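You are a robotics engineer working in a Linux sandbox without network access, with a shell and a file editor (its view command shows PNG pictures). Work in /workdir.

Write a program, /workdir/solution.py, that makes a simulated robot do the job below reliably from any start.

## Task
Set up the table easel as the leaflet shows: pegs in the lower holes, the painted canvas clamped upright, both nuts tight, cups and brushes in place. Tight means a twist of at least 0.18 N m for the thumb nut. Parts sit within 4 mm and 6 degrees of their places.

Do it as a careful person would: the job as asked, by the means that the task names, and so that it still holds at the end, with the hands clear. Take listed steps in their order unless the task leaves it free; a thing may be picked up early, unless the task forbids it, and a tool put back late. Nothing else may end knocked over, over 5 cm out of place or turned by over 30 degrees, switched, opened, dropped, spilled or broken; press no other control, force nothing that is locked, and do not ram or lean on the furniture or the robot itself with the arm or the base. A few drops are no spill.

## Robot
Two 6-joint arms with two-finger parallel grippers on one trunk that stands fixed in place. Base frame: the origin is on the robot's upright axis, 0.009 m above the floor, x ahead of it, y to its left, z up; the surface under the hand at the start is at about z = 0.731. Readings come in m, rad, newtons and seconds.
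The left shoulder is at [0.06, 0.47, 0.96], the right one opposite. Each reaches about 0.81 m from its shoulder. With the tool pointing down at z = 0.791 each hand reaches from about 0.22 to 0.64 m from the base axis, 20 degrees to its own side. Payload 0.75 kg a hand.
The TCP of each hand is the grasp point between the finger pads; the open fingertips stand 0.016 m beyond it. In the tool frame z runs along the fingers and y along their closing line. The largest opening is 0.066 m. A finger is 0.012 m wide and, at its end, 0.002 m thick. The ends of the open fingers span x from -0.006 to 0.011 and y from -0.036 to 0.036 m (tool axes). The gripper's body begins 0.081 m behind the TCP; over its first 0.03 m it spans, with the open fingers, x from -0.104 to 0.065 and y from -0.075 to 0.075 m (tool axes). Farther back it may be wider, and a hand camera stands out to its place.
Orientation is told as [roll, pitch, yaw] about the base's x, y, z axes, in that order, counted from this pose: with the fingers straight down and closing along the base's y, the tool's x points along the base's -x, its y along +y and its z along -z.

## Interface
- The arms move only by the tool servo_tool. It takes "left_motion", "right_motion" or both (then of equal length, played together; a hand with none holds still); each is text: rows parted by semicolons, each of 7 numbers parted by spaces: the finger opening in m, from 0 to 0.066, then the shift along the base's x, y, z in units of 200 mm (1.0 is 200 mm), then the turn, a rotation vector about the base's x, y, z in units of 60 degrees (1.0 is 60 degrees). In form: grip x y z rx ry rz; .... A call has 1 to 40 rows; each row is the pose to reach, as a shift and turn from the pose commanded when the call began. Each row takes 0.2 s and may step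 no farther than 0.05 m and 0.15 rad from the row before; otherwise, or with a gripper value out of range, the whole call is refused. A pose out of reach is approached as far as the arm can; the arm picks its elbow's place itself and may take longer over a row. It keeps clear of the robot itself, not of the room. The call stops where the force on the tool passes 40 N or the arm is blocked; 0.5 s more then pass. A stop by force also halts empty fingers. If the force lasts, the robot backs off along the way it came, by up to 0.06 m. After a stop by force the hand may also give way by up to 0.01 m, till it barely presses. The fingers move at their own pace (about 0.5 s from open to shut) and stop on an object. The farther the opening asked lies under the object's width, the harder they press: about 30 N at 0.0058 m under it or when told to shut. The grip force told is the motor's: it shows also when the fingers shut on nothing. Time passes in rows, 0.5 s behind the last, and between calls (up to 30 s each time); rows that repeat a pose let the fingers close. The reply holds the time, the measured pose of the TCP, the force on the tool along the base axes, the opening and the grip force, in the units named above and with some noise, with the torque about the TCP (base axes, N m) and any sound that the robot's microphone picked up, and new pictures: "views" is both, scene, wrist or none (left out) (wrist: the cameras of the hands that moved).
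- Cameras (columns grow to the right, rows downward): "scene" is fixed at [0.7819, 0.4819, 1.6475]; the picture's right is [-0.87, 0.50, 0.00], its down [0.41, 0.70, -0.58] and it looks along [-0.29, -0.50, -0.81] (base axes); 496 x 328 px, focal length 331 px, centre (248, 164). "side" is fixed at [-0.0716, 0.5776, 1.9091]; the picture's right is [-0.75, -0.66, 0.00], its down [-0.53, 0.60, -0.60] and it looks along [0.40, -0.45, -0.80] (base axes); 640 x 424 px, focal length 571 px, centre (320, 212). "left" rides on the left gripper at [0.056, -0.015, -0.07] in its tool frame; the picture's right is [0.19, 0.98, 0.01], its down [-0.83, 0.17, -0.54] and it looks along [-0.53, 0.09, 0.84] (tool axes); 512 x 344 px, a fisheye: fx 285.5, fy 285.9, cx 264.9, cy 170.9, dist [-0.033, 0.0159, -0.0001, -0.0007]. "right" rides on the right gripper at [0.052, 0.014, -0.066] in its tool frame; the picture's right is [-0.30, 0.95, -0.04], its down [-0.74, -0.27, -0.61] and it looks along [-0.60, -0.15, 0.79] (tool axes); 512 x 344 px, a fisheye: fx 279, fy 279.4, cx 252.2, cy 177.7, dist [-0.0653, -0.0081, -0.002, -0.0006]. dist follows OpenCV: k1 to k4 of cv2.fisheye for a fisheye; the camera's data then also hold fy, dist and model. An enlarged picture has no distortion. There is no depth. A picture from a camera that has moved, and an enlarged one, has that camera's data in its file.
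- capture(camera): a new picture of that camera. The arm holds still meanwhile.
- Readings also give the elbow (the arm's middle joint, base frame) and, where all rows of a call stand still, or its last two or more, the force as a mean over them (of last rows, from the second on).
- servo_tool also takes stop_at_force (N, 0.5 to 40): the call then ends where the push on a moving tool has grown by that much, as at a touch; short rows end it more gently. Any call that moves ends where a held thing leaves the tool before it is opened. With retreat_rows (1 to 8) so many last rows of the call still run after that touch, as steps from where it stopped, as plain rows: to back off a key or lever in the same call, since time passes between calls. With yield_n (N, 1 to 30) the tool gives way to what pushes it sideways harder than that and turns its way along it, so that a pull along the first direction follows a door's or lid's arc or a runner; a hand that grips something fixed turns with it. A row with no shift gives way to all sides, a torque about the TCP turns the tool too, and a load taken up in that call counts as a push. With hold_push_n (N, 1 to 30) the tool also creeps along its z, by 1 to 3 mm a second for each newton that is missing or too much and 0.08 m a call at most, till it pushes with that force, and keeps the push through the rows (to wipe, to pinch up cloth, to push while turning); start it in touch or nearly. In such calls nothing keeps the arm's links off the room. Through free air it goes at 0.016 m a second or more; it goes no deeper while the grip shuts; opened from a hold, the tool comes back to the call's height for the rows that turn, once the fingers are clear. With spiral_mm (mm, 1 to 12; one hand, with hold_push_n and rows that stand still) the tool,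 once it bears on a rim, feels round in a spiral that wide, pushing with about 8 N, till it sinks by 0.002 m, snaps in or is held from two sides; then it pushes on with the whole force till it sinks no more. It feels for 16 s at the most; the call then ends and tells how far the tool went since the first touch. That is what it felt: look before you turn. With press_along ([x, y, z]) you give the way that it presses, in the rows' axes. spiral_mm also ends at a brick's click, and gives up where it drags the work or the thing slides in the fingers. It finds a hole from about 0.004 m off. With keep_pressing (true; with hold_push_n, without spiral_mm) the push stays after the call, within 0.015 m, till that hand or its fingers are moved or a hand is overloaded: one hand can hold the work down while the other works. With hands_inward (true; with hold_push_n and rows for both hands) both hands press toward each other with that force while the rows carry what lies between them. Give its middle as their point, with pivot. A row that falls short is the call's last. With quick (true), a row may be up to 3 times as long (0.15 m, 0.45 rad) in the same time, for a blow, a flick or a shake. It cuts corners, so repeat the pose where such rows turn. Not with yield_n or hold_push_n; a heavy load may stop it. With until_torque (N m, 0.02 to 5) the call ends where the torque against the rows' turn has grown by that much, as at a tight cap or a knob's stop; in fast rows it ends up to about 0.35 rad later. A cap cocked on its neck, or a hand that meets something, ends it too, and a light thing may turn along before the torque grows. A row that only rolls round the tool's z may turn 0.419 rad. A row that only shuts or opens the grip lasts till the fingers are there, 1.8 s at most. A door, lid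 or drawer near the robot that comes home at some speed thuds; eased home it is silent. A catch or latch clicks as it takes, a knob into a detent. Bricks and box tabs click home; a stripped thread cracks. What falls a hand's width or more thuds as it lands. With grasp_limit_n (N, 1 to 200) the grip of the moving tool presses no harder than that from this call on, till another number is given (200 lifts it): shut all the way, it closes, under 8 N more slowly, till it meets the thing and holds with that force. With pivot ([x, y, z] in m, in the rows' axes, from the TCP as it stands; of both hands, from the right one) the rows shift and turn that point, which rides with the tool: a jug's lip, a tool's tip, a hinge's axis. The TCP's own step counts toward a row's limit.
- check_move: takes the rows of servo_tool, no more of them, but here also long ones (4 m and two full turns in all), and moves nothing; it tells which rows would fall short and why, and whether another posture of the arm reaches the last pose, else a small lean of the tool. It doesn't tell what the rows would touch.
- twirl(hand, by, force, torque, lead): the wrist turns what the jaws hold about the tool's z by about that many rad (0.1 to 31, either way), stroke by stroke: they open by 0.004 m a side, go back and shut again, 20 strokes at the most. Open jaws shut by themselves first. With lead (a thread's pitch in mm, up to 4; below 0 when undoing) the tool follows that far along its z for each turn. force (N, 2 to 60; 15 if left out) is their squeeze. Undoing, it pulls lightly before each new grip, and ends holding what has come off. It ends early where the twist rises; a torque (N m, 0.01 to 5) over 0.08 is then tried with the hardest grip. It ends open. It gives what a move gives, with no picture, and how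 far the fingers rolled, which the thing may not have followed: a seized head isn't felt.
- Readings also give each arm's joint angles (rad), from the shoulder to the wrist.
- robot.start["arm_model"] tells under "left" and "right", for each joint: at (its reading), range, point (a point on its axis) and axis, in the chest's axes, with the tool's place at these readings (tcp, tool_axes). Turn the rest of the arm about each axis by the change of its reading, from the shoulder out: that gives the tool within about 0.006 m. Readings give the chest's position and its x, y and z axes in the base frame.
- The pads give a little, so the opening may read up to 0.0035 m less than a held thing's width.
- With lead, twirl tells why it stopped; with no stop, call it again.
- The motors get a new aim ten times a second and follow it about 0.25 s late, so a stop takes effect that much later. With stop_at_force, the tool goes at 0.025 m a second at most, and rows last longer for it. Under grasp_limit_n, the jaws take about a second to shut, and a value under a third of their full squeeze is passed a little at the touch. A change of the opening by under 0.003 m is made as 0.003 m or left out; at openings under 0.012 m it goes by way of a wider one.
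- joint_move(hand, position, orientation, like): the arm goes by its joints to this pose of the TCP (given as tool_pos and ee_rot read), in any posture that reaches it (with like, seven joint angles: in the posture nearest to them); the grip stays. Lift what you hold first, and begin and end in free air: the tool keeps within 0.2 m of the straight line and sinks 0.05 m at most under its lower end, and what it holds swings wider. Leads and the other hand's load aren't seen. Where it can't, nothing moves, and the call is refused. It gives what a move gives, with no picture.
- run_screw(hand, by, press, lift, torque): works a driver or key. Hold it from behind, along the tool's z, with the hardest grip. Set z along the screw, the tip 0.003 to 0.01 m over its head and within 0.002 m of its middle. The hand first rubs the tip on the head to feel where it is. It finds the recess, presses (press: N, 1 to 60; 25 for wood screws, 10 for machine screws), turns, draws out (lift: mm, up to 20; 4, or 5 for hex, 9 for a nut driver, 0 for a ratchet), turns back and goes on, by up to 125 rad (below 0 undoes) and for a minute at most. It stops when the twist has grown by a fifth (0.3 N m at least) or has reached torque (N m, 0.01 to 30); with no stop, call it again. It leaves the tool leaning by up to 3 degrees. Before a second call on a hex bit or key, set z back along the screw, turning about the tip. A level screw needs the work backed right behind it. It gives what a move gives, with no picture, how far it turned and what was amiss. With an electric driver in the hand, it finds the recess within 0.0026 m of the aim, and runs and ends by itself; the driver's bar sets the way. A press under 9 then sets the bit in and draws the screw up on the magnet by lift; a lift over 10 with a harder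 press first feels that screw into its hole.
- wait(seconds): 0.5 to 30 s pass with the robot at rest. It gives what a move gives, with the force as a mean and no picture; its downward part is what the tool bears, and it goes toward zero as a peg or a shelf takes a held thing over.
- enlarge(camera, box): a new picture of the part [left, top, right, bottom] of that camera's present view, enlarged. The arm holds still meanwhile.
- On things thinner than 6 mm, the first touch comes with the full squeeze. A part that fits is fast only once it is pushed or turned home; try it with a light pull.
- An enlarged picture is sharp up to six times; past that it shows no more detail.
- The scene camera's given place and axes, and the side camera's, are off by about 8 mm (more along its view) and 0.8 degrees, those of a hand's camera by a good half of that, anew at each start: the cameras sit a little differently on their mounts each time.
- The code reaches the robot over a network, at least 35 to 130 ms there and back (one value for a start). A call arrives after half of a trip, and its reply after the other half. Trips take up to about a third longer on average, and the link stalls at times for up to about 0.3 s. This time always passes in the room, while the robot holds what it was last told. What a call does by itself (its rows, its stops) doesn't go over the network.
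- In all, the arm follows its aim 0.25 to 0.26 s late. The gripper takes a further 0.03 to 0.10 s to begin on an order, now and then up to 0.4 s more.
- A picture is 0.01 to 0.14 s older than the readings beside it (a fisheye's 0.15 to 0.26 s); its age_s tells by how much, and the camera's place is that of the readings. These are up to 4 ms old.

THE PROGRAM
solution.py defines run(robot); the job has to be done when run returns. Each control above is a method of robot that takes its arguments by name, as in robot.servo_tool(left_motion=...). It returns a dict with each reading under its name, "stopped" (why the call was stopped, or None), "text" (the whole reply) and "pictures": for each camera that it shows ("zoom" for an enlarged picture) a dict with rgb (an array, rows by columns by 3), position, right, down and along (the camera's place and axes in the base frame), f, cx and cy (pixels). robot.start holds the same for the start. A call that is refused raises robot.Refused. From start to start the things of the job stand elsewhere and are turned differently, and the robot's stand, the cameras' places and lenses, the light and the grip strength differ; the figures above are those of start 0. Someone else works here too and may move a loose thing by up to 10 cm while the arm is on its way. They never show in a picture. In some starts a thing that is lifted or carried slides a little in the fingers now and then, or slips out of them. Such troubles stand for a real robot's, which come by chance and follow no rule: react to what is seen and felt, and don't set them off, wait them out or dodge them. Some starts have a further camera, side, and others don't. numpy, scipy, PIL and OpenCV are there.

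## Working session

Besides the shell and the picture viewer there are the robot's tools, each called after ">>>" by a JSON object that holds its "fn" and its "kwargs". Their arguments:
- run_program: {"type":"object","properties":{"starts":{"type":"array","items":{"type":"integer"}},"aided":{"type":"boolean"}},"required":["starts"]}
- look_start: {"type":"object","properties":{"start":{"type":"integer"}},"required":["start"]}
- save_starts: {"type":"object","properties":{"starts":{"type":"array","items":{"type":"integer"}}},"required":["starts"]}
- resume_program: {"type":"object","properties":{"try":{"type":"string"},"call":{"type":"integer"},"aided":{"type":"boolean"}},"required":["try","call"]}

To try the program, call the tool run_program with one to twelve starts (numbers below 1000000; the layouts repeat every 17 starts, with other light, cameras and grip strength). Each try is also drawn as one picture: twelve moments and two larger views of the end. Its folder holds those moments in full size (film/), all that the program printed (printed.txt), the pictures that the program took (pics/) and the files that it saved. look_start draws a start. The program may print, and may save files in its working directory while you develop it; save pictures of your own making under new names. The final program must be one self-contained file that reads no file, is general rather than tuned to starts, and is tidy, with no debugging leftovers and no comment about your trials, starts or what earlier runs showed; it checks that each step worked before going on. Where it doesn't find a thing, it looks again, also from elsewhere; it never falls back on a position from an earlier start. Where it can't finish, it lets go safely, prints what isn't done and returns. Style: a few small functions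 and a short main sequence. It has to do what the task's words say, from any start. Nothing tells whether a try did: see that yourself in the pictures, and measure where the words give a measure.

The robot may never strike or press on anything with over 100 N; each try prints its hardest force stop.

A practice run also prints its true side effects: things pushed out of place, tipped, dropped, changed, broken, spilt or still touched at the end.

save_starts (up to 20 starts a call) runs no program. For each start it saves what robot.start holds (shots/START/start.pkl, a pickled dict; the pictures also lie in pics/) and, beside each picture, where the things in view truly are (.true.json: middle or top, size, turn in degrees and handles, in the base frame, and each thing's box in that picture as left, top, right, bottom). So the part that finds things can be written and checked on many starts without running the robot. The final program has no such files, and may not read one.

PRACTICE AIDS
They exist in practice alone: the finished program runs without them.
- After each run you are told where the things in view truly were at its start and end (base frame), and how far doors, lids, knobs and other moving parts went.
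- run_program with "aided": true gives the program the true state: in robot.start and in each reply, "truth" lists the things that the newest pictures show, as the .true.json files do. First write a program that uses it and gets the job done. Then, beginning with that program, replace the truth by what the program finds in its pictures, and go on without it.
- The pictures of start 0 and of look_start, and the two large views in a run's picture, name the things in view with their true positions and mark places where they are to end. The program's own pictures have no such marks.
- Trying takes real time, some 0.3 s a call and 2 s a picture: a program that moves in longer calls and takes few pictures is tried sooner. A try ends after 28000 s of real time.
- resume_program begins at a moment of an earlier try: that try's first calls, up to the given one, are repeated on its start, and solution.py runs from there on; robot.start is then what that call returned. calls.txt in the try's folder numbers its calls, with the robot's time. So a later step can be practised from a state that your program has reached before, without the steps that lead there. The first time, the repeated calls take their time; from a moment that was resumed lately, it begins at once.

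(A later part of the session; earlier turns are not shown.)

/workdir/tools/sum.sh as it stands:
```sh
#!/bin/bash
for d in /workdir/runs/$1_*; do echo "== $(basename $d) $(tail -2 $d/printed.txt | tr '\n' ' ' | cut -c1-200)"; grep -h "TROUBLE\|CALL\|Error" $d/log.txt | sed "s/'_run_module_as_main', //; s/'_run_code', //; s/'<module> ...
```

>>> {"fn": "run_program", "kwargs": {"starts": [104,105,106,109,111,112,113,117]}}

```text
start 104: the program ran to its end; ended at 3188 s after 1777 calls; force stops 0; side effects: none; picture: runs/068_start104/film.png
truly, at the start (base frame, m): easel base middle [0.408, 0.069, 0.767], turned -87.0 degrees; easel upright middle [0.566, 0.175, 0.854], turned 94.0 degrees; rest peg middle [0.553, -0.152, 0.753], turned -166.0 degrees; easel upright middle [0.576, 0.035, 0.854], turned -89.0 degrees; rest peg middle [0.312, -0.053, 0.753], turned 40.0 degrees; cross rail middle [0.257, 0.412, 0.743], turned -89.0 degrees; picture ledge middle [0.383, 0.35, 0.747], turned 87.0 degrees; top clamp middle [0.476, 0.368, 0.746], turned 81.0 degrees; head rail middle [0.576, 0.388, 0.742], turned 62.0 degrees; painted canvas middle [0.601, -0.199, 0.786], turned 94.0 degrees; dipper cup middle [0.318, -0.275, 0.755], turned 47.0 degrees; dipper cup middle [0.355, -0.318, 0.755], turned 149.0 degrees; blue stencil brush middle [0.491, -0.295, 0.797], turned -172.0 degrees; green stencil brush middle [0.493, -0.167, 0.792], turned 110.0 degrees; yellow stencil brush middle [0.501, -0.205, 0.787], turned 105.0 degrees; thumb nut middle [0.587, -0.3, 0.744], turned -1.0 degrees
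truly, at the end (base frame, m): easel base middle [0.409, 0.069, 0.767], turned -87.0 degrees; easel upright middle [0.422, 0.13, 0.877], turned 93.0 degrees; rest peg middle [0.359, 0.047, 0.765], turned -28.0 degrees; easel upright middle [0.429, 0.011, 0.877], turned -87.0 degrees; cross rail middle [0.412, 0.069, 0.802], turned -87.0 degrees; picture ledge middle [0.406, 0.069, 0.83], turned -88.0 degrees; top clamp middle [0.43, 0.071, 0.936], turned -88.0 degrees; head rail middle [0.445, 0.071, 0.975], turned -87.0 degrees; painted canvas middle [0.412, 0.068, 0.884], turned -87.0 degrees; dipper cup middle [0.367, 0.189, 0.763], turned 37.0 degrees; dipper cup middle [0.437, 0.193, 0.763], turned -151.0 degrees; blue stencil brush middle [0.462, -0.054, 0.805], turned -40.0 degrees; green stencil brush middle [0.416, -0.056, 0.8], turned -134.0 degrees; yellow stencil brush middle [0.37, -0.059, 0.795], turned 92.0 degrees; thumb nut middle [0.449, 0.012, 0.989], turned 10.0 degrees; thumb nut middle [0.443, 0.131, 0.989], turned 29.0 degrees
Stopped: the canvas is not where it should be.
fitted 16 [1777 t3188 cpu420] MB 838

start 105: the program ran to its end; ended at 2928 s after 1661 calls; force stops 0; side effects: none; picture: runs/068_start105/film.png
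truly, at the start (base frame, m): easel base middle [0.416, -0.03, 0.783], turned -93.0 degrees; easel upright middle [0.598, 0.081, 0.869], turned 85.0 degrees; rest peg middle [0.305, -0.033, 0.768], turned 102.0 degrees; easel upright middle [0.587, -0.059, 0.869], turned 85.0 degrees; rest peg middle [0.286, -0.228, 0.768], turned 96.0 degrees; cross rail middle [0.341, 0.265, 0.758], turned 66.0 degrees; picture ledge middle [0.445, 0.237, 0.762], turned 100.0 degrees; top clamp middle [0.533, 0.221, 0.761], turned 83.0 degrees; head rail middle [0.617, 0.339, 0.757], turned 154.0 degrees; painted canvas middle [0.578, -0.294, 0.801], turned 85.0 degrees; dipper cup middle [0.351, -0.268, 0.77], turned -24.0 degrees; dipper cup middle [0.42, -0.451, 0.764], turned -45.0 degrees; blue stencil brush middle [0.478, -0.286, 0.812], turned -66.0 degrees; green stencil brush middle [0.483, -0.221, 0.807], turned -146.0 degrees; yellow stencil brush middle [0.451, -0.36, 0.802], turned 47.0 degrees; thumb nut middle [0.414, -0.275, 0.759], turned -113.0 degrees
truly, at the end (base frame, m): easel base middle [0.417, -0.03, 0.783], turned -93.0 degrees; easel upright middle [0.436, 0.029, 0.892], turned 87.0 degrees; rest peg middle [0.417, 0.029, 0.834], turned 78.0 degrees; easel upright middle [0.43, -0.09, 0.892], turned 87.0 degrees; rest peg middle [0.411, -0.089, 0.834], turned 92.0 degrees; cross rail middle [0.42, -0.03, 0.818], turned 87.0 degrees; picture ledge middle [0.416, -0.029, 0.852], turned -93.0 degrees; top clamp middle [0.439, -0.031, 0.956], turned -93.0 degrees; head rail middle [0.453, -0.031, 0.99], turned 87.0 degrees; painted canvas middle [0.42, -0.025, 0.905], turned -93.0 degrees; dipper cup middle [0.388, 0.094, 0.778], turned 36.0 degrees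; dipper cup middle [0.458, 0.09, 0.778], turned 142.0 degrees; blue stencil brush middle [0.457, -0.158, 0.82], turned -49.0 degrees; green stencil brush middle [0.411, -0.156, 0.815], turned -50.0 degrees; yellow stencil brush middle [0.365, -0.153, 0.81], turned 61.0 degrees; thumb nut middle [0.451, -0.091, 1.004], turned -46.0 degrees
fitted 16 [1661 t2928 cpu335] MB 560

start 106: the program ran to its end; ended at 3455 s after 1963 calls; force stops 0; side effects: none; picture: runs/068_start106/film.png
truly, at the start (base frame, m): easel base middle [0.417, 0.066, 0.782], turned -83.0 degrees; easel upright middle [0.565, 0.19, 0.868], turned 80.0 degrees; rest peg middle [0.324, -0.067, 0.768], turned -16.0 degrees; easel upright middle [0.586, 0.052, 0.868], turned 103.0 degrees; rest peg middle [0.464, -0.142, 0.768], turned -51.0 degrees; cross rail middle [0.275, 0.289, 0.758], turned -96.0 degrees; picture ledge middle [0.47, 0.36, 0.761], turned -69.0 degrees; top clamp middle [0.368, 0.324, 0.761], turned 86.0 degrees; head rail middle [0.581, 0.395, 0.757], turned -14.0 degrees; painted canvas middle [0.627, -0.21, 0.801], turned 95.0 degrees; dipper cup middle [0.45, -0.186, 0.77], turned -147.0 degrees; dipper cup middle [0.534, -0.34, 0.77], turned -142.0 degrees; blue stencil brush middle [0.526, -0.305, 0.811], turned 147.0 degrees; green stencil brush middle [0.526, -0.132, 0.806], turned 49.0 degrees; yellow stencil brush middle [0.508, -0.237, 0.801], turned 49.0 degrees; thumb nut middle [0.572, -0.212, 0.758], turned -111.0 degrees
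truly, at the end (base frame, m): easel base middle [0.417, 0.066, 0.782], turned -83.0 degrees; easel upright middle [0.426, 0.127, 0.891], turned 97.0 degrees; easel upright middle [0.441, 0.008, 0.891], turned 97.0 degrees; cross rail middle [0.42, 0.066, 0.817], turned -83.0 degrees; picture ledge middle [0.416, 0.066, 0.851], turned -83.0 degrees; top clamp middle [0.439, 0.069, 0.956], turned -83.0 degrees; head rail middle [0.452, 0.071, 0.99], turned -83.0 degrees; painted canvas middle [0.421, 0.066, 0.905], turned -83.0 degrees; dipper cup middle [0.437, 0.191, 0.778], turned 17.0 degrees; dipper cup middle [0.367, 0.182, 0.778], turned -35.0 degrees; blue stencil brush middle [0.479, -0.054, 0.819], turned 176.0 degrees; green stencil brush middle [0.433, -0.059, 0.814], turned 148.0 degrees; yellow stencil brush middle [0.388, -0.065, 0.809], turned 167.0 degrees; thumb nut middle [0.447, 0.13, 1.003], turned -149.0 degrees; thumb nut middle [0.462, 0.011, 1.003], turned -35.0 degrees
fitted 16 [1963 t3455 cpu462] MB 755

start 109: the program ran to its end; ended at 3190 s after 1787 calls; force stops 0; side effects: none; picture: runs/068_start109/film.png
truly, at the start (base frame, m): easel base middle [0.373, -0.008, 0.771], turned -87.0 degrees; easel upright middle [0.572, 0.103, 0.858], turned 88.0 degrees; rest peg middle [0.594, -0.341, 0.757], turned -36.0 degrees; easel upright middle [0.567, -0.037, 0.858], turned 88.0 degrees; rest peg middle [0.334, -0.288, 0.757], turned -79.0 degrees; cross rail middle [0.31, 0.292, 0.747], turned 86.0 degrees; picture ledge middle [0.402, 0.28, 0.751], turned 83.0 degrees; top clamp middle [0.485, 0.259, 0.75], turned 93.0 degrees; head rail middle [0.575, 0.267, 0.746], turned 101.0 degrees; painted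 canvas middle [0.568, -0.272, 0.79], turned 88.0 degrees; dipper cup middle [0.262, -0.061, 0.757], turned -17.0 degrees; dipper cup middle [0.423, -0.391, 0.759], turned -89.0 degrees; blue stencil brush middle [0.453, -0.247, 0.801], turned -156.0 degrees; green stencil brush middle [0.47, -0.203, 0.796], turned 160.0 degrees; yellow stencil brush middle [0.465, -0.333, 0.791], turned 52.0 degrees; thumb nut middle [0.259, -0.396, 0.742], turned -125.0 degrees
truly, at the end (base frame, m): easel base middle [0.345, -0.011, 0.771], turned -97.0 degrees; easel upright middle [0.368, 0.047, 0.881], turned 83.0 degrees; rest peg middle [0.335, -0.071, 0.823], turned 116.0 degrees; easel upright middle [0.354, -0.073, 0.881], turned 83.0 degrees; rest peg middle [0.349, 0.049, 0.823], turned 91.0 degrees; cross rail middle [0.348, -0.012, 0.806], turned -97.0 degrees; picture ledge middle [0.344, -0.011, 0.84], turned -97.0 degrees; top clamp middle [0.367, -0.014, 0.945], turned -97.0 degrees; head rail middle [0.38, -0.015, 0.979], turned 83.0 degrees; painted canvas middle [0.348, -0.013, 0.894], turned -97.0 degrees; dipper cup middle [0.324, 0.114, 0.767], turned -106.0 degrees; dipper cup middle [0.394, 0.106, 0.767], turned -38.0 degrees; blue stencil brush middle [0.377, -0.142, 0.809], turned -134.0 degrees; green stencil brush middle [0.331, -0.137, 0.804], turned -5.0 degrees; yellow stencil brush middle [0.285, -0.131, 0.799], turned 95.0 degrees; thumb nut middle [0.375, -0.075, 0.993], turned 59.0 degrees
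fitted 16 [1787 t3190 cpu505] MB 726

start 111: the program ran to its end; ended at 2977 s after 1607 calls; force stops 0; side effects: none; picture: runs/068_start111/film.png
truly, at the start (base frame, m): easel base middle [0.399, 0.024, 0.767], turned -77.0 degrees; easel upright middle [0.561, 0.131, 0.854], turned 110.0 degrees; rest peg middle [0.304, -0.015, 0.753], turned -107.0 degrees; easel upright middle [0.593, -0.009, 0.854], turned 91.0 degrees; rest peg middle [0.311, -0.134, 0.753], turned -20.0 degrees; cross rail middle [0.336, 0.283, 0.743], turned -87.0 degrees; picture ledge middle [0.4, 0.285, 0.747], turned 99.0 degrees; top clamp middle [0.493, 0.308, 0.746], turned -91.0 degrees; head rail middle [0.592, 0.231, 0.742], turned -65.0 degrees; painted canvas middle [0.609, -0.244, 0.786], turned 91.0 degrees; dipper cup middle [0.304, -0.097, 0.755], turned -127.0 degrees; dipper cup middle [0.543, -0.347, 0.755], turned -154.0 degrees; blue stencil brush middle [0.511, -0.312, 0.797], turned -157.0 degrees; green stencil brush middle [0.514, -0.267, 0.792], turned -139.0 degrees; yellow stencil brush middle [0.508, -0.203, 0.787], turned 144.0 degrees; thumb nut middle [0.456, -0.161, 0.744], turned -68.0 degrees
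truly, at the end (base frame, m): easel base middle [0.396, 0.025, 0.767], turned -75.0 degrees; easel upright middle [0.427, -0.029, 0.877], turned 104.0 degrees; rest peg middle [0.378, 0.082, 0.819], turned -65.0 degrees; easel upright middle [0.396, 0.087, 0.877], turned 105.0 degrees; rest peg middle [0.408, -0.034, 0.819], turned 95.0 degrees; cross rail middle [0.399, 0.026, 0.802], turned -75.0 degrees; picture ledge middle [0.395, 0.024, 0.836], turned -75.0 degrees; top clamp middle [0.417, 0.03, 0.941], turned -75.0 degrees; head rail middle [0.429, 0.033, 0.976], turned -77.0 degrees; painted canvas middle [0.398, 0.027, 0.89], turned -75.0 degrees; dipper cup middle [0.331, 0.134, 0.763], turned -166.0 degrees; dipper cup middle [0.399, 0.152, 0.763], turned 13.0 degrees; blue stencil brush middle [0.473, -0.085, 0.805], turned -117.0 degrees; green stencil brush middle [0.428, -0.097, 0.8], turned -15.0 degrees; yellow stencil brush middle [0.384, -0.108, 0.795], turned -92.0 degrees; thumb nut middle [0.416, 0.092, 0.989], turned -91.0 degrees
fitted 16 [1607 t2977 cpu428] MB 684

start 112: the program ran to its end; ended at 2888 s after 1568 calls; force stops 0; side effects: none; picture: runs/068_start112/film.png
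truly, at the start (base frame, m): easel base middle [0.416, -0.008, 0.771], turned -88.0 degrees; easel upright middle [0.581, 0.099, 0.857], turned -84.0 degrees; rest peg middle [0.493, -0.237, 0.757], turned 52.0 degrees; easel upright middle [0.569, -0.037, 0.857], turned 100.0 degrees; rest peg middle [0.306, -0.231, 0.751], turned -9.0 degrees; cross rail middle [0.305, 0.254, 0.747], turned -93.0 degrees; picture ledge middle [0.487, 0.246, 0.75], turned 110.0 degrees; top clamp middle [0.377, 0.248, 0.75], turned -93.0 degrees; head rail middle [0.562, 0.278, 0.746], turned 96.0 degrees; painted canvas middle [0.631, -0.273, 0.79], turned 96.0 degrees; dipper cup middle [0.444, -0.286, 0.759], turned -112.0 degrees; dipper cup middle [0.586, -0.357, 0.759], turned -108.0 degrees; blue stencil brush middle [0.539, -0.348, 0.8], turned 111.0 degrees; green stencil brush middle [0.527, -0.308, 0.795], turned 158.0 degrees; yellow stencil brush middle [0.525, -0.219, 0.79], turned 69.0 degrees; thumb nut middle [0.325, -0.333, 0.745], turned -5.0 degrees
truly, at the end (base frame, m): easel base middle [0.416, -0.008, 0.771], turned -88.0 degrees; easel upright middle [0.429, 0.053, 0.881], turned -88.0 degrees; rest peg middle [0.41, 0.052, 0.823], turned -92.0 degrees; easel upright middle [0.434, -0.067, 0.881], turned 91.0 degrees; rest peg middle [0.415, -0.068, 0.823], turned 83.0 degrees; cross rail middle [0.419, -0.008, 0.806], turned -88.0 degrees; picture ledge middle [0.414, -0.008, 0.84], turned -88.0 degrees; top clamp middle [0.437, -0.007, 0.945], turned -88.0 degrees; head rail middle [0.45, -0.006, 0.979], turned 91.0 degrees; painted canvas middle [0.419, -0.007, 0.894], turned -87.0 degrees; dipper cup middle [0.376, 0.113, 0.767], turned -62.0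 degrees; dipper cup middle [0.446, 0.115, 0.767], turned 76.0 degrees; blue stencil brush middle [0.468, -0.132, 0.808], turned 153.0 degrees; green stencil brush middle [0.422, -0.134, 0.803], turned -52.0 degrees; yellow stencil brush middle [0.376, -0.136, 0.798], turned -157.0 degrees; thumb nut middle [0.449, 0.053, 0.993], turned -110.0 degrees
fitted 16 [1568 t2888 cpu456] MB 590

start 113: the program ran to its end; ended at 3525 s after 1823 calls; force stops 0; side effects: none; picture: runs/068_start113/film.png
truly, at the start (base frame, m): easel base middle [0.391, -0.057, 0.773], turned -87.0 degrees; easel upright middle [0.581, -0.012, 0.859], turned 78.0 degrees; rest peg middle [0.247, -0.331, 0.753], turned 107.0 degrees; easel upright middle [0.575, -0.155, 0.859], turned -90.0 degrees; rest peg middle [0.26, -0.363, 0.759], turned 64.0 degrees; cross rail middle [0.365, 0.249, 0.749], turned 73.0 degrees; picture ledge middle [0.648, 0.228, 0.752], turned -147.0 degrees; top clamp middle [0.509, 0.199, 0.752], turned -115.0 degrees; head rail middle [0.461, 0.221, 0.748], turned 64.0 degrees; painted canvas middle [0.56, -0.36, 0.792], turned 83.0 degrees; dipper cup middle [0.385, -0.244, 0.761], turned 139.0 degrees; dipper cup middle [0.499, -0.415, 0.761], turned -47.0 degrees; blue stencil brush middle [0.461, -0.348, 0.802], turned 18.0 degrees; green stencil brush middle [0.454, -0.412, 0.797], turned 41.0 degrees; yellow stencil brush middle [0.473, -0.259, 0.792], turned -147.0 degrees; thumb nut middle [0.403, -0.339, 0.749], turned 176.0 degrees
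truly, at the end (base frame, m): easel base middle [0.359, -0.05, 0.773], turned -75.0 degrees; easel upright middle [0.389, -0.104, 0.882], turned -76.0 degrees; rest peg middle [0.34, 0.007, 0.825], turned 94.0 degrees; easel upright middle [0.358, 0.012, 0.882], turned -76.0 degrees; rest peg middle [0.35, -0.114, 0.817], turned -124.0 degrees; cross rail middle [0.362, -0.05, 0.808], turned 105.0 degrees; picture ledge middle [0.356, -0.051, 0.837], turned -76.0 degrees; top clamp middle [0.378, -0.045, 0.943], turned -76.0 degrees; head rail middle [0.391, -0.041, 0.981], turned 105.0 degrees; painted canvas middle [0.361, -0.054, 0.891], turned -75.0 degrees; dipper cup middle [0.293, 0.059, 0.769], turned -33.0 degrees; dipper cup middle [0.36, 0.076, 0.769], turned 71.0 degrees; blue stencil brush middle [0.436, -0.16, 0.81], turned 62.0 degrees; green stencil brush middle [0.391, -0.172, 0.805], turned 96.0 degrees; yellow stencil brush middle [0.347, -0.184, 0.8], turned 36.0 degrees; thumb nut middle [0.377, 0.017, 0.995], turned -85.0 degrees
Stopped: the canvas is not where it should be.
fitted 16 [1823 t3525 cpu550] MB 715

start 117: the program ran to its end; ended at 3015 s after 1666 calls; force stops 0; side effects: none; picture: runs/068_start117/film.png
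truly, at the start (base frame, m): easel base middle [0.428, -0.025, 0.783], turned -77.0 degrees; easel upright middle [0.6, 0.1, 0.869], turned 97.0 degrees; rest peg middle [0.336, -0.11, 0.768], turned -2.0 degrees; easel upright middle [0.613, -0.039, 0.869], turned 96.0 degrees; rest peg middle [0.357, -0.272, 0.768], turned 49.0 degrees; cross rail middle [0.291, 0.297, 0.758], turned -67.0 degrees; picture ledge middle [0.385, 0.238, 0.762], turned 94.0 degrees; top clamp middle [0.489, 0.256, 0.761], turned 122.0 degrees; head rail middle [0.592, 0.388, 0.757], turned 10.0 degrees; painted canvas middle [0.644, -0.272, 0.801], turned 95.0 degrees; dipper cup middle [0.316, -0.176, 0.768], turned -15.0 degrees; dipper cup middle [0.591, -0.321, 0.77], turned 102.0 degrees; blue stencil brush middle [0.55, -0.346, 0.812], turned -106.0 degrees; green stencil brush middle [0.519, -0.236, 0.807], turned -168.0 degrees; yellow stencil brush middle [0.544, -0.281, 0.802], turned -39.0 degrees; thumb nut middle [0.35, -0.435, 0.754], turned 18.0 degrees
truly, at the end (base frame, m): easel base middle [0.429, -0.025, 0.783], turned -77.0 degrees; easel upright middle [0.431, 0.037, 0.892], turned 103.0 degrees; rest peg middle [0.412, 0.032, 0.834], turned -106.0 degrees; easel upright middle [0.458, -0.08, 0.892], turned 102.0 degrees; rest peg middle [0.437, -0.084, 0.835], turned 95.0 degrees; cross rail middle [0.432, -0.025, 0.818], turned 103.0 degrees; picture ledge middle [0.428, -0.026, 0.852], turned -77.0 degrees; top clamp middle [0.45, -0.021, 0.956], turned -77.0 degrees; head rail middle [0.463, -0.018, 0.991], turned -78.0 degrees; painted canvas middle [0.432, -0.025, 0.905], turned -77.0 degrees; dipper cup middle [0.368, 0.086, 0.778], turned -86.0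 degrees; dipper cup middle [0.436, 0.102, 0.778], turned 11.0 degrees; blue stencil brush middle [0.501, -0.138, 0.82], turned -44.0 degrees; green stencil brush middle [0.456, -0.148, 0.815], turned -108.0 degrees; yellow stencil brush middle [0.412, -0.158, 0.81], turned -25.0 degrees; thumb nut middle [0.478, -0.075, 1.004], turned 177.0 degrees
fitted 16 [1666 t3015 cpu416] MB 528
```

```bash
cd /workdir; tools/sum.sh 068 130 10
```

```text
== 068_start104 Stopped: the canvas is not where it should be. fitted 16 [1777 t3188 cpu420] MB 838 
  TROUBLE [240 t456 cpu105] (the upright sticks,) [put_in, set_down, run]
  TROUBLE [265 t494 cpu107] (the upright sticks,) [put_in, set_down, run]
  TROUBLE [711 t1283 cpu223] (the clamp is not where it should be,) [put_in, fetch, take, update]
  TROUBLE [723 t1302 cpu227] (the clamp has gone,) [put_in, fetch, locate]
  TROUBLE [1114 t2088 cpu359] (the nut has moved too far in the fingers for this plan,) [put_in, set_down, line_up]
  TROUBLE [1596 t2890 cpu394] (the yellow brush sticks,) [put_in, set_down, run]
  TROUBLE [1611 t2917 cpu397] (the yellow brush has moved too far in the fingers for this plan,) [put_in, set_down, line_up]
  TROUBLE [1776 t3183 cpu420] (the canvas is not where it should be,) [go_over, centre_canvas, canvas_offset, update]
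== 068_start105 fitted 16 [1661 t2928 cpu335] MB 560 
  TROUBLE [173 t350 cpu93] (the upright sticks,) [put_in, set_down, run]
CALL 291 servo_tool [stopped in row 4 (left hand): the held thing left the tool; the commanded pose is now the measured one]
  TROUBLE [291 t532 cpu111] (the left arm did not get through,) [put_in, set_down, line_up, go]
== 068_start106 fitted 16 [1963 t3455 cpu462] MB 755 
  TROUBLE [183 t368 cpu97] (the upright sticks,) [put_in, set_down, run]
  TROUBLE [275 t493 cpu106] (the upright sticks,) [put_in, set_down, run]
CALL 327 servo_tool [stopped in row 5 (left hand): the held thing left the tool; the commanded pose is now the measured one]
  TROUBLE [328 t569 cpu112] (the cross rail has slipped from the fingers,) [put_in, fetch, take, check_hold]
CALL 568 servo_tool [stopped in row 5 (left hand): the held thing left the tool; the commanded pose is now the measured one]
  TROUBLE [568 t974 cpu175] (the left arm did not get through,) [put_in, set_down, line_up, go]
CALL 1360 servo_tool [stopped in row 4 (right hand): the held thing left the tool; the commanded pose is now the measured one]
  TROUBLE [1361 t2444 cpu340] (the cup has slipped from the fingers,) [put_in, fetch, take, check_hold]
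  TROUBLE [1405 t2536 cpu375] (the fingers did not get the cup,) [put_in, fetch, take]
  TROUBLE [1520 t2738 cpu407] (the cup does not sit right,) [put_in, confirm]
== 068_start109 fitted 16 [1787 t3190 cpu505] MB 726 
  TROUBLE [178 t358 cpu93] (the upright sticks,) [put_in, set_down, run]
  TROUBLE [205 t396 cpu98] (the upright sticks,) [put_in, set_down, run]
  TROUBLE [331 t568 cpu116] (the upright sticks,) [put_in, set_down, run]
  TROUBLE [346 t595 cpu122] (the upright has moved too far in the fingers for this plan,) [put_in, set_down, line_up]
  TROUBLE [369 t644 cpu132] (the upright has moved too far in the fingers for this plan,) [put_in, set_down, line_up]
  TROUBLE [431 t724 cpu142] (the upright sticks,) [put_in, set_down, run]
CALL 976 servo_tool [stopped in row 4 (right hand): the held thing left the tool; the commanded pose is now the measured one]
  TROUBLE [976 t1623 cpu267] (the right arm did not get through,) [put_in, set_down, line_up, go]
== 068_start111 fitted 16 [1607 t2977 cpu428] MB 684 
  TROUBLE [160 t348 cpu94] (the upright has moved too far in the fingers for this plan,) [put_in, set_down, line_up]
  TROUBLE [173 t374 cpu100] (the upright is not where it should be,) [put_in, set_down, line_up, update_hold, update]
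  TROUBLE [193 t413 cpu109] (the upright is not where it should be,) [put_in, set_down, line_up, update_hold, update]
  TROUBLE [277 t553 cpu142] (the upright has gone,) [put_in, fetch, locate]
== 068_start112 fitted 16 [1568 t2888 cpu456] MB 590 
  TROUBLE [218 t438 cpu103] (the upright is not where it should be,) [put_in, set_down, line_up, update_hold, update]
  TROUBLE [273 t525 cpu111] (the cross rail is not where it should be,) [put_in, fetch, take, update]
  TROUBLE [285 t542 cpu115] (the cross rail has gone,) [put_in, fetch, locate]
  TROUBLE [659 t1195 cpu218] (the clamp has gone,) [put_in, fetch, locate]
== 068_start113 Stopped: the canvas is not where it should be. fitted 16 [1823 t3525 cpu550] MB 715 
CALL 148 servo_tool [stopped in row 5 (left hand): the held thing left the tool; the commanded pose is now the measured one]
  TROUBLE [163 t350 cpu94] (the upright is not where it should be,) [put_in, set_down, line_up, update_hold, update]
  TROUBLE [176 t377 cpu100] (the upright is not where it should be,) [put_in, set_down, line_up, update_hold, update]
  TROUBLE [197 t422 cpu112] (the upright is not where it should be,) [put_in, set_down, line_up, update_hold, update]
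  TROUBLE [279 t586 cpu148] (the upright has gone,) [put_in, fetch, locate]
  TROUBLE [374 t826 cpu277] (the upright is not where it should be,) [put_in, set_down, line_up, update_hold, update]
  TROUBLE [414 t895 cpu282] (the upright sticks,) [put_in, set_down, run]
CALL 865 servo_tool [stopped in row 18 (left hand): the held thing left the tool; the commanded pose is now the measured one]
  TROUBLE [865 t1648 cpu348] (the left arm did not get through,) [put_in, set_down, line_up, go]
  TROUBLE [1230 t2382 cpu426] (the nut has gone,) [put_in, fetch, locate]
== 068_start117 fitted 16 [1666 t3015 cpu416] MB 528 
  TROUBLE [425 t772 cpu127] (the ledge is not where it should be,) [put_in, fetch, take, update]
  TROUBLE [437 t790 cpu131] (the ledge has gone,) [put_in, fetch, locate]
  TROUBLE [588 t1083 cpu223] (the canvas is not where it should be,) [put_in, set_down, line_up, update]
CALL 1269 servo_tool [stopped in row 5 (right hand): the held thing left the tool; the commanded pose is now the measured one]
  TROUBLE [1270 t2309 cpu297] (the cup has slipped from the fingers,) [put_in, fetch, take, check_hold]
  TROUBLE [1578 t2867 cpu406] (the blue brush is not where it should be,) [put_in, fetch, take, update]
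```

```bash
cd /workdir && for s in 104 113 117; do echo == $s; grep "STEP 9\|STEP 10\|touch\|press\|helper\|twist\|MISPLACED peg\|MISPLACED ledge\|MISPLACED canvas\|MISPLACED clamp\|CANVAS\|stroke 1 " runs/068_start$s/log.txt | sed 's/idle \[[^]]*\]//' | cut -c1-150; done; for s in 105 106 109 111 112; do echo == $s;  grep "press\|helper\|CANVAS" runs/068_start$s/log.txt | cut -c1-100; grep -o "twist [0-9.]*" runs/068_start$s/log.txt | tr '\n' ' '; done
```

```text
== 104
  MISPLACED peg [ 0.3 -0.4  0.9] tilt 2.0
  MISPLACED peg [-0.2  0.   0.8] tilt 2.3
  MISPLACED ledge [-0.7  0.3 -0.5] tilt 2.5
  MISPLACED canvas [-0.5  0.6 -3.1] tilt 1.2
  MISPLACED clamp [-0.5  1.   0.7] tilt 0.7
STEP 9 nut [856 t1543 cpu322]
  touch right [ 0.24 -0.61  0.76] [ 0.2 -0.4 -0.5] [0.2 0.8 1.9] [956 t1717 cpu352]
  press True [-1.3  0.1 -2.3] [-1.4 -1.4  6.7]
  helper [-1.2  0.2 -2.7] [-1.1 -2.   6. ]
    stroke 1 left 165 (165.0, 6) 0.12  165 [-0.   0.9 -0.8] T 0.07 F [-3. -6. -0.] 0.0255 [967 t1738 cpu352]
    twist 0.35  T [15 28 24 17  6 11 19 31 36] w [10 10 10 10  5  3  3  3  3] drift 1.6 lever -0.0 [1048 t1991 cpu353]
    twist 0.37  T [25 37] w [3 3] drift 0.8 lever -0.0 [1063 t2009 cpu353]
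  helper [-0.8  0.3 -2. ] [-0.7 -0.8  2.9]
STEP 10 nut [1078 t2031 cpu355]
  touch right [-0.63  0.23  0.74] [-0.3 -1.2 -0.5] [0.6 0.4 1.1] [1163 t2157 cpu368]
  press True [-2.2 -0.2 -4.9] [0.4 0.  6.4]
  helper [-2.4 -0.1 -6.1] [-0.2  0.1  3.7]
    stroke 1 left 105 (105.0, 6) 0.12  105 [ 0.7 -0.1  0.4] T 0.06 F [-3. -5. -0.] 0.0253 [1180 t2180 cpu368]
    twist 0.37  T [29 32 29 21 21 11 18 28 39] w [ 5  5  7 10 10  5  3  3  3] drift 2.1 lever 0.0 [1289 t2443 cpu369]
    twist 0.39  T [33 40] w [3 3] drift 1.3 lever 0.0 [1304 t2462 cpu369]
  helper [-2.8 -1.4 -9.9] [1.  0.2 0. ]
== 113
  MISPLACED peg [-0.4  0.7  1.2] tilt 2.2
  MISPLACED peg [-0.4 -0.5  0.8] tilt 2.2
  MISPLACED ledge [ 0.3 -0.4 -1. ] tilt 2.3
  MISPLACED canvas [0.3 1.7 1. ] tilt 0.4
  MISPLACED clamp [ 0.1  1.4 -0.6] tilt 2.8
STEP 9 nut [965 t1846 cpu401]
  touch right [-0.36 -0.59  0.72] [ 0.3 -0.1  0.2] [0.4 0.7 1. ] [1066 t2016 cpu419]
  press True [-2.2 -0.  -2.4] [-2.7 -3.   5.1]
  helper [-3.7  1.8 -4.8] [-0.5 -0.2  1.8]
    stroke 1 left 120 (120.0, 6) 0.12  120 [ 0.1  0.1 -0.1] T 0.04 F [-4. -3. -0.] 0.0258 [1079 t2039 cpu419]
    twist 0.42  T [23 17  8 19 30 31 35 44] w [9 8 5 4 3 4 4 4] drift 2.4 lever 0.01 [1179 t2302 cpu420]
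    twist 0.43  T [33 34 29 16 12 16 27 34 43] w [ 6  8 10  9  7  5  4  4  4] drift 1.6 lever 0.0 [1201 t2331 cpu420]
  helper [-3.8  1.2 -5.6] [ 0.  -0.2 -0.7]
STEP 10 nut [1216 t2354 cpu422]
  touch left [-0.28 -0.61  0.74] [-0.9  0.6  0.5] [-0.6  0.   1.3] [1359 t2611 cpu486]
  press True [-2.4 -0.5 -0.7] [-2.   1.6  6.6]
  helper [-2.3 -0.9 -1. ] [-1.5  2.5  5.3]
    stroke 1 right 150 (150.0, 6) 0.12  150 [-0.6  0.9  0.4] T 0.03 F [ 3. -5. -1.] 0.0258 [1370 t2633 cpu487]
    twist 0.38  T [24 32 38] w [4 4 5] drift 1.8 lever 0.0 [1449 t2882 cpu487]
    twist 0.41  T [ 8 25 41] w [4 3 4] drift 2.4 lever -0.0 [1465 t2902 cpu487]
  helper [ 0.2 -0.7 -1.1] [-0.3  1.2  1. ]
== 117
  MISPLACED peg [-0.1 -1.4 -0.3] tilt 2.4
  MISPLACED peg [ 0.  -0.9 -0.1] tilt 2.0
  MISPLACED ledge [ 0.7  0.2 -0.9] tilt 2.6
  MISPLACED canvas [0.1 1.9 0.5] tilt 0.8
  MISPLACED clamp [ 0.8  1.4 -0.5] tilt 1.7
STEP 9 nut [751 t1350 cpu254]
  touch right [-0.39 -0.58  0.72] [-0.7 -0.4  1.2] [ 1.1 -0.1  1.4] [840 t1505 cpu278]
  press False [-4.6 -0.1 -8.2] [-0.7  0.   3.1]
  touch right [-0.39 -0.58  0.72] [-0.3 -0.2 -0. ] [0.4 0.  1.1] [851 t1516 cpu278]
  press True [-1.7 -0.2 -3.7] [ 0.1 -1.5  6. ]
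  helper [-2.   0.1 -3.8] [-0.1 -1.2  6.1]
    stroke 1 left 90 (90.0, 6) 0.12  90 [-0.5 -1.3  0. ] T 0.02 F [-1. -2.  1.] 0.026 [862 t1533 cpu278]
    twist 0.33  T [15  9  0 20 21 25 30 34 25] w [10 10  5  5  5  5  5  5  7] drift 1.3 lever 0.0 [987 t1801 cpu280]
    twist 0.35  T [35] w [5] drift 0.5 lever 0.0 [1001 t1818 cpu280]
  helper [-2.6  0.9 -3.4] [-0.3 -0.8  2.5]
STEP 10 nut [1016 t1839 cpu282]
  touch left [-0.29 -0.58  0.76] [-0.8  0.2  1. ] [ 0.8 -0.3  1.3] [1080 t1947 cpu293]
  press True [-2.1  0.1 -1.9] [-1.   0.1  6.6]
  helper [-2.5 -0.  -2.3] [-0.8 -0.3  5.4]
    stroke 1 right 90 (90.0, 6) 0.12  90 [ 0.7 -1.3 -0.9] T 0.06 F [ 3. -5. -0.] 0.0255 [1091 t1963 cpu293]
    twist 0.3  T [12  4 22 30 32 24 21 15 13] w [10  7  5  5  5  7 10 10 10] drift 0.9 lever 0.0 [1216 t2235 cpu294]
    twist 0.34  T [15  9 -2 19 35 25 24 20 13] w [10 10  5  5  5  7 10 10 10] drift 1.1 lever 0.0 [1238 t2261 cpu295]
  helper [-0.5  0.5 -4.1] [-0.7  0.7  5. ]
  CANVAS [ 0.3 -0.   0. ]
  MISPLACED ledge [ 0.3  1.2 -1. ] tilt 2.5
  MISPLACED clamp [ 1.2  1.7 -0. ] tilt 1.6
== 105
  press True [-1.8  0.6 -3.6] [-3.3 -4.1  6.7]
  helper [-1.5  1.4 -3.6] [-2.2 -1.5  5.2]
  helper [ 0.2  1.6 -3. ] [-0.2 -1.2  1. ]
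  press True [-1.3 -0.2 -0.9] [ 1.4 -1.3  0. ]
  helper [-1.5 -0.3 -0.9] [ 2.1 -3.3  0.6]
  helper [-2.5 -1.  -0.3] [-0.4  0.9 -0.3]
  CANVAS [13.9  0.3 -0. ]
  CANVAS [12.8  0.1 -0. ]
  CANVAS [-1.1  0.   0. ]
twist 0.37 twist 0.38 twist 0.23 twist 0.36 == 106
  press True [-2.1 -0.5 -2.3] [2.2 4.6 1.7]
  helper [-1.9 -0.9 -2.3] [1.9 3.6 1.8]
  helper [-1.7 -1.6 -1.8] [1.4 1.  0.3]
  press True [-1.5  1.3 -1.5] [1.4 1.9 0.1]
  helper [-1.4  1.2 -1.5] [2.1 2.  0.7]
  helper [-1.8  0.9 -1.4] [-0.6 -0.2  0.9]
  CANVAS [ 3. -0. -0.]
  CANVAS [2.9 0.1 0. ]
  CANVAS [ 0.7 -0.2  0. ]
twist 0.35 twist 0.34 twist 0.37 twist 0.33 == 109
  press True [-2.3  0.  -3.1] [-1.2 -2.3  7.1]
  helper [-2.2  0.2 -3.4] [-1.4 -3.6  5.1]
  helper [-1.2  1.2 -3.2] [0.7 0.1 2.8]
  press True [-0.3 -0.1  0. ] [ 0.9 -2.7 -1. ]
  helper [-0.5 -0.1 -0.1] [ 0.5 -1.2 -1.1]
  helper [-1.2 -0.4 -0.2] [-0.7 -0.9  0.2]
  CANVAS [ 1.7  0.1 -0. ]
twist 0.35 twist 0.35 twist 0.41 twist 0.45 == 111
  press True [-1.7  1.9 -2.8] [-3.2 -2.6  6.7]
  helper [-1.9  2.3 -3. ] [-2.8 -2.5  5.9]
  helper [-0.3  3.4 -2. ] [-0.8  1.2  1.8]
  press True [-1.4 -1.3 -2.3] [-1.2  1.8  4.8]
  helper [-1.3 -1.4 -2.4] [-0.4  0.8  4.1]
  helper [-0.1 -1.8 -2.3] [-0.1  1.4  2.1]
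  CANVAS [-0.6 -0.6  0. ]
twist 0.35 twist 0.37 twist 0.37 twist 0.35 == 112
  press True [-1.5 -0.5 -2. ] [-2.5 -1.7  4.2]
  helper [-1.7  0.2 -2.1] [-2.2 -2.4  5. ]
  helper [-0.4  0.9 -1.7] [-0.3 -0.7  1.1]
  press True [-0.4  1.  -3.2] [-2.2  3.3  7.6]
  helper [-0.7  0.4 -3.5] [-1.9  3.3  6.2]
  helper [ 0.7 -1.  -2.7] [-0.1  0.4  1.1]
  CANVAS [ 0.1 -0.2  0. ]
twist 0.34 twist 0.34 twist 0.36 twist 0.34 
```

```bash
cd /workdir; cat tools/dev_peg.py; grep -l "PEG" runs/*/log.txt | tr '\n' ' '
```

```text
def pegs(tag):
    b = BENCH[0]; R = b.arms[0].robot; T = {}
    if 'truth' not in R.start: return
    for cam in ('scene', 'side', 'left', 'right'):
        try:
            for t in R.capture(camera=cam).get('truth', []): T[t['name'], tuple(np.round(t['centre'], 2))] = t
        except R.Refused: pass
        if sum(k[0] == 'rest peg' for k in T) == 2: break
    T = list(T.values()); base = next((t for t in T if t['name'] == 'easel base'), None)
    if not base: return
    F = inverse(shifted(true_pose(base), Z * FEET * MM) @ SOCKETS[0] @ mm(60, 0, SOCKET_FLOOR))
    names = ('rest peg', 'picture ledge', 'painted canvas', 'top clamp') if tag != 'end' else sorted({t['name'] for t in T})
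    log('PEGS', tag, *[f"{kind_of(t['name'])[:3]} {(carry(F, t['centre']) / MM).round().astype(int).tolist()}/{t.get('tilt')}".replace(', ', ',') for n in names for t in sorted(T, key=lambda t: carry(F, t['centre'])[0]) if t['name'] == n], now())
@wrap(None, 'put_in')
def _(f, b, part, seat):
    f(b, part, seat)
    if part.name in ('ledge', 'canvas', 'clamp', 'head rail', 'nut', 'blue brush'): pegs('after ' + part.name)
@wrap(None, 'withdraw')
def _(f, b): f(b); pegs('end')
@wrap(Winder, 'stroke')
def _(f, w, *a):
    r = f(w, *a)
    if w.count % 8 == 1: pegs(f'stroke {w.count} {a[0]}')
    return r
runs/054_start54/log.txt runs/055_start54/log.txt runs/056_start54/log.txt runs/057_start54/log.txt runs/058_start54/log.txt runs/059_start69/log.txt runs/059_start73/log.txt runs/059_start74/log.txt runs/059_start75/log.txt runs/059_start77/log.txt runs/059_start79/log.txt runs/059_start80/log.txt runs/059_start82/log.txt 
```

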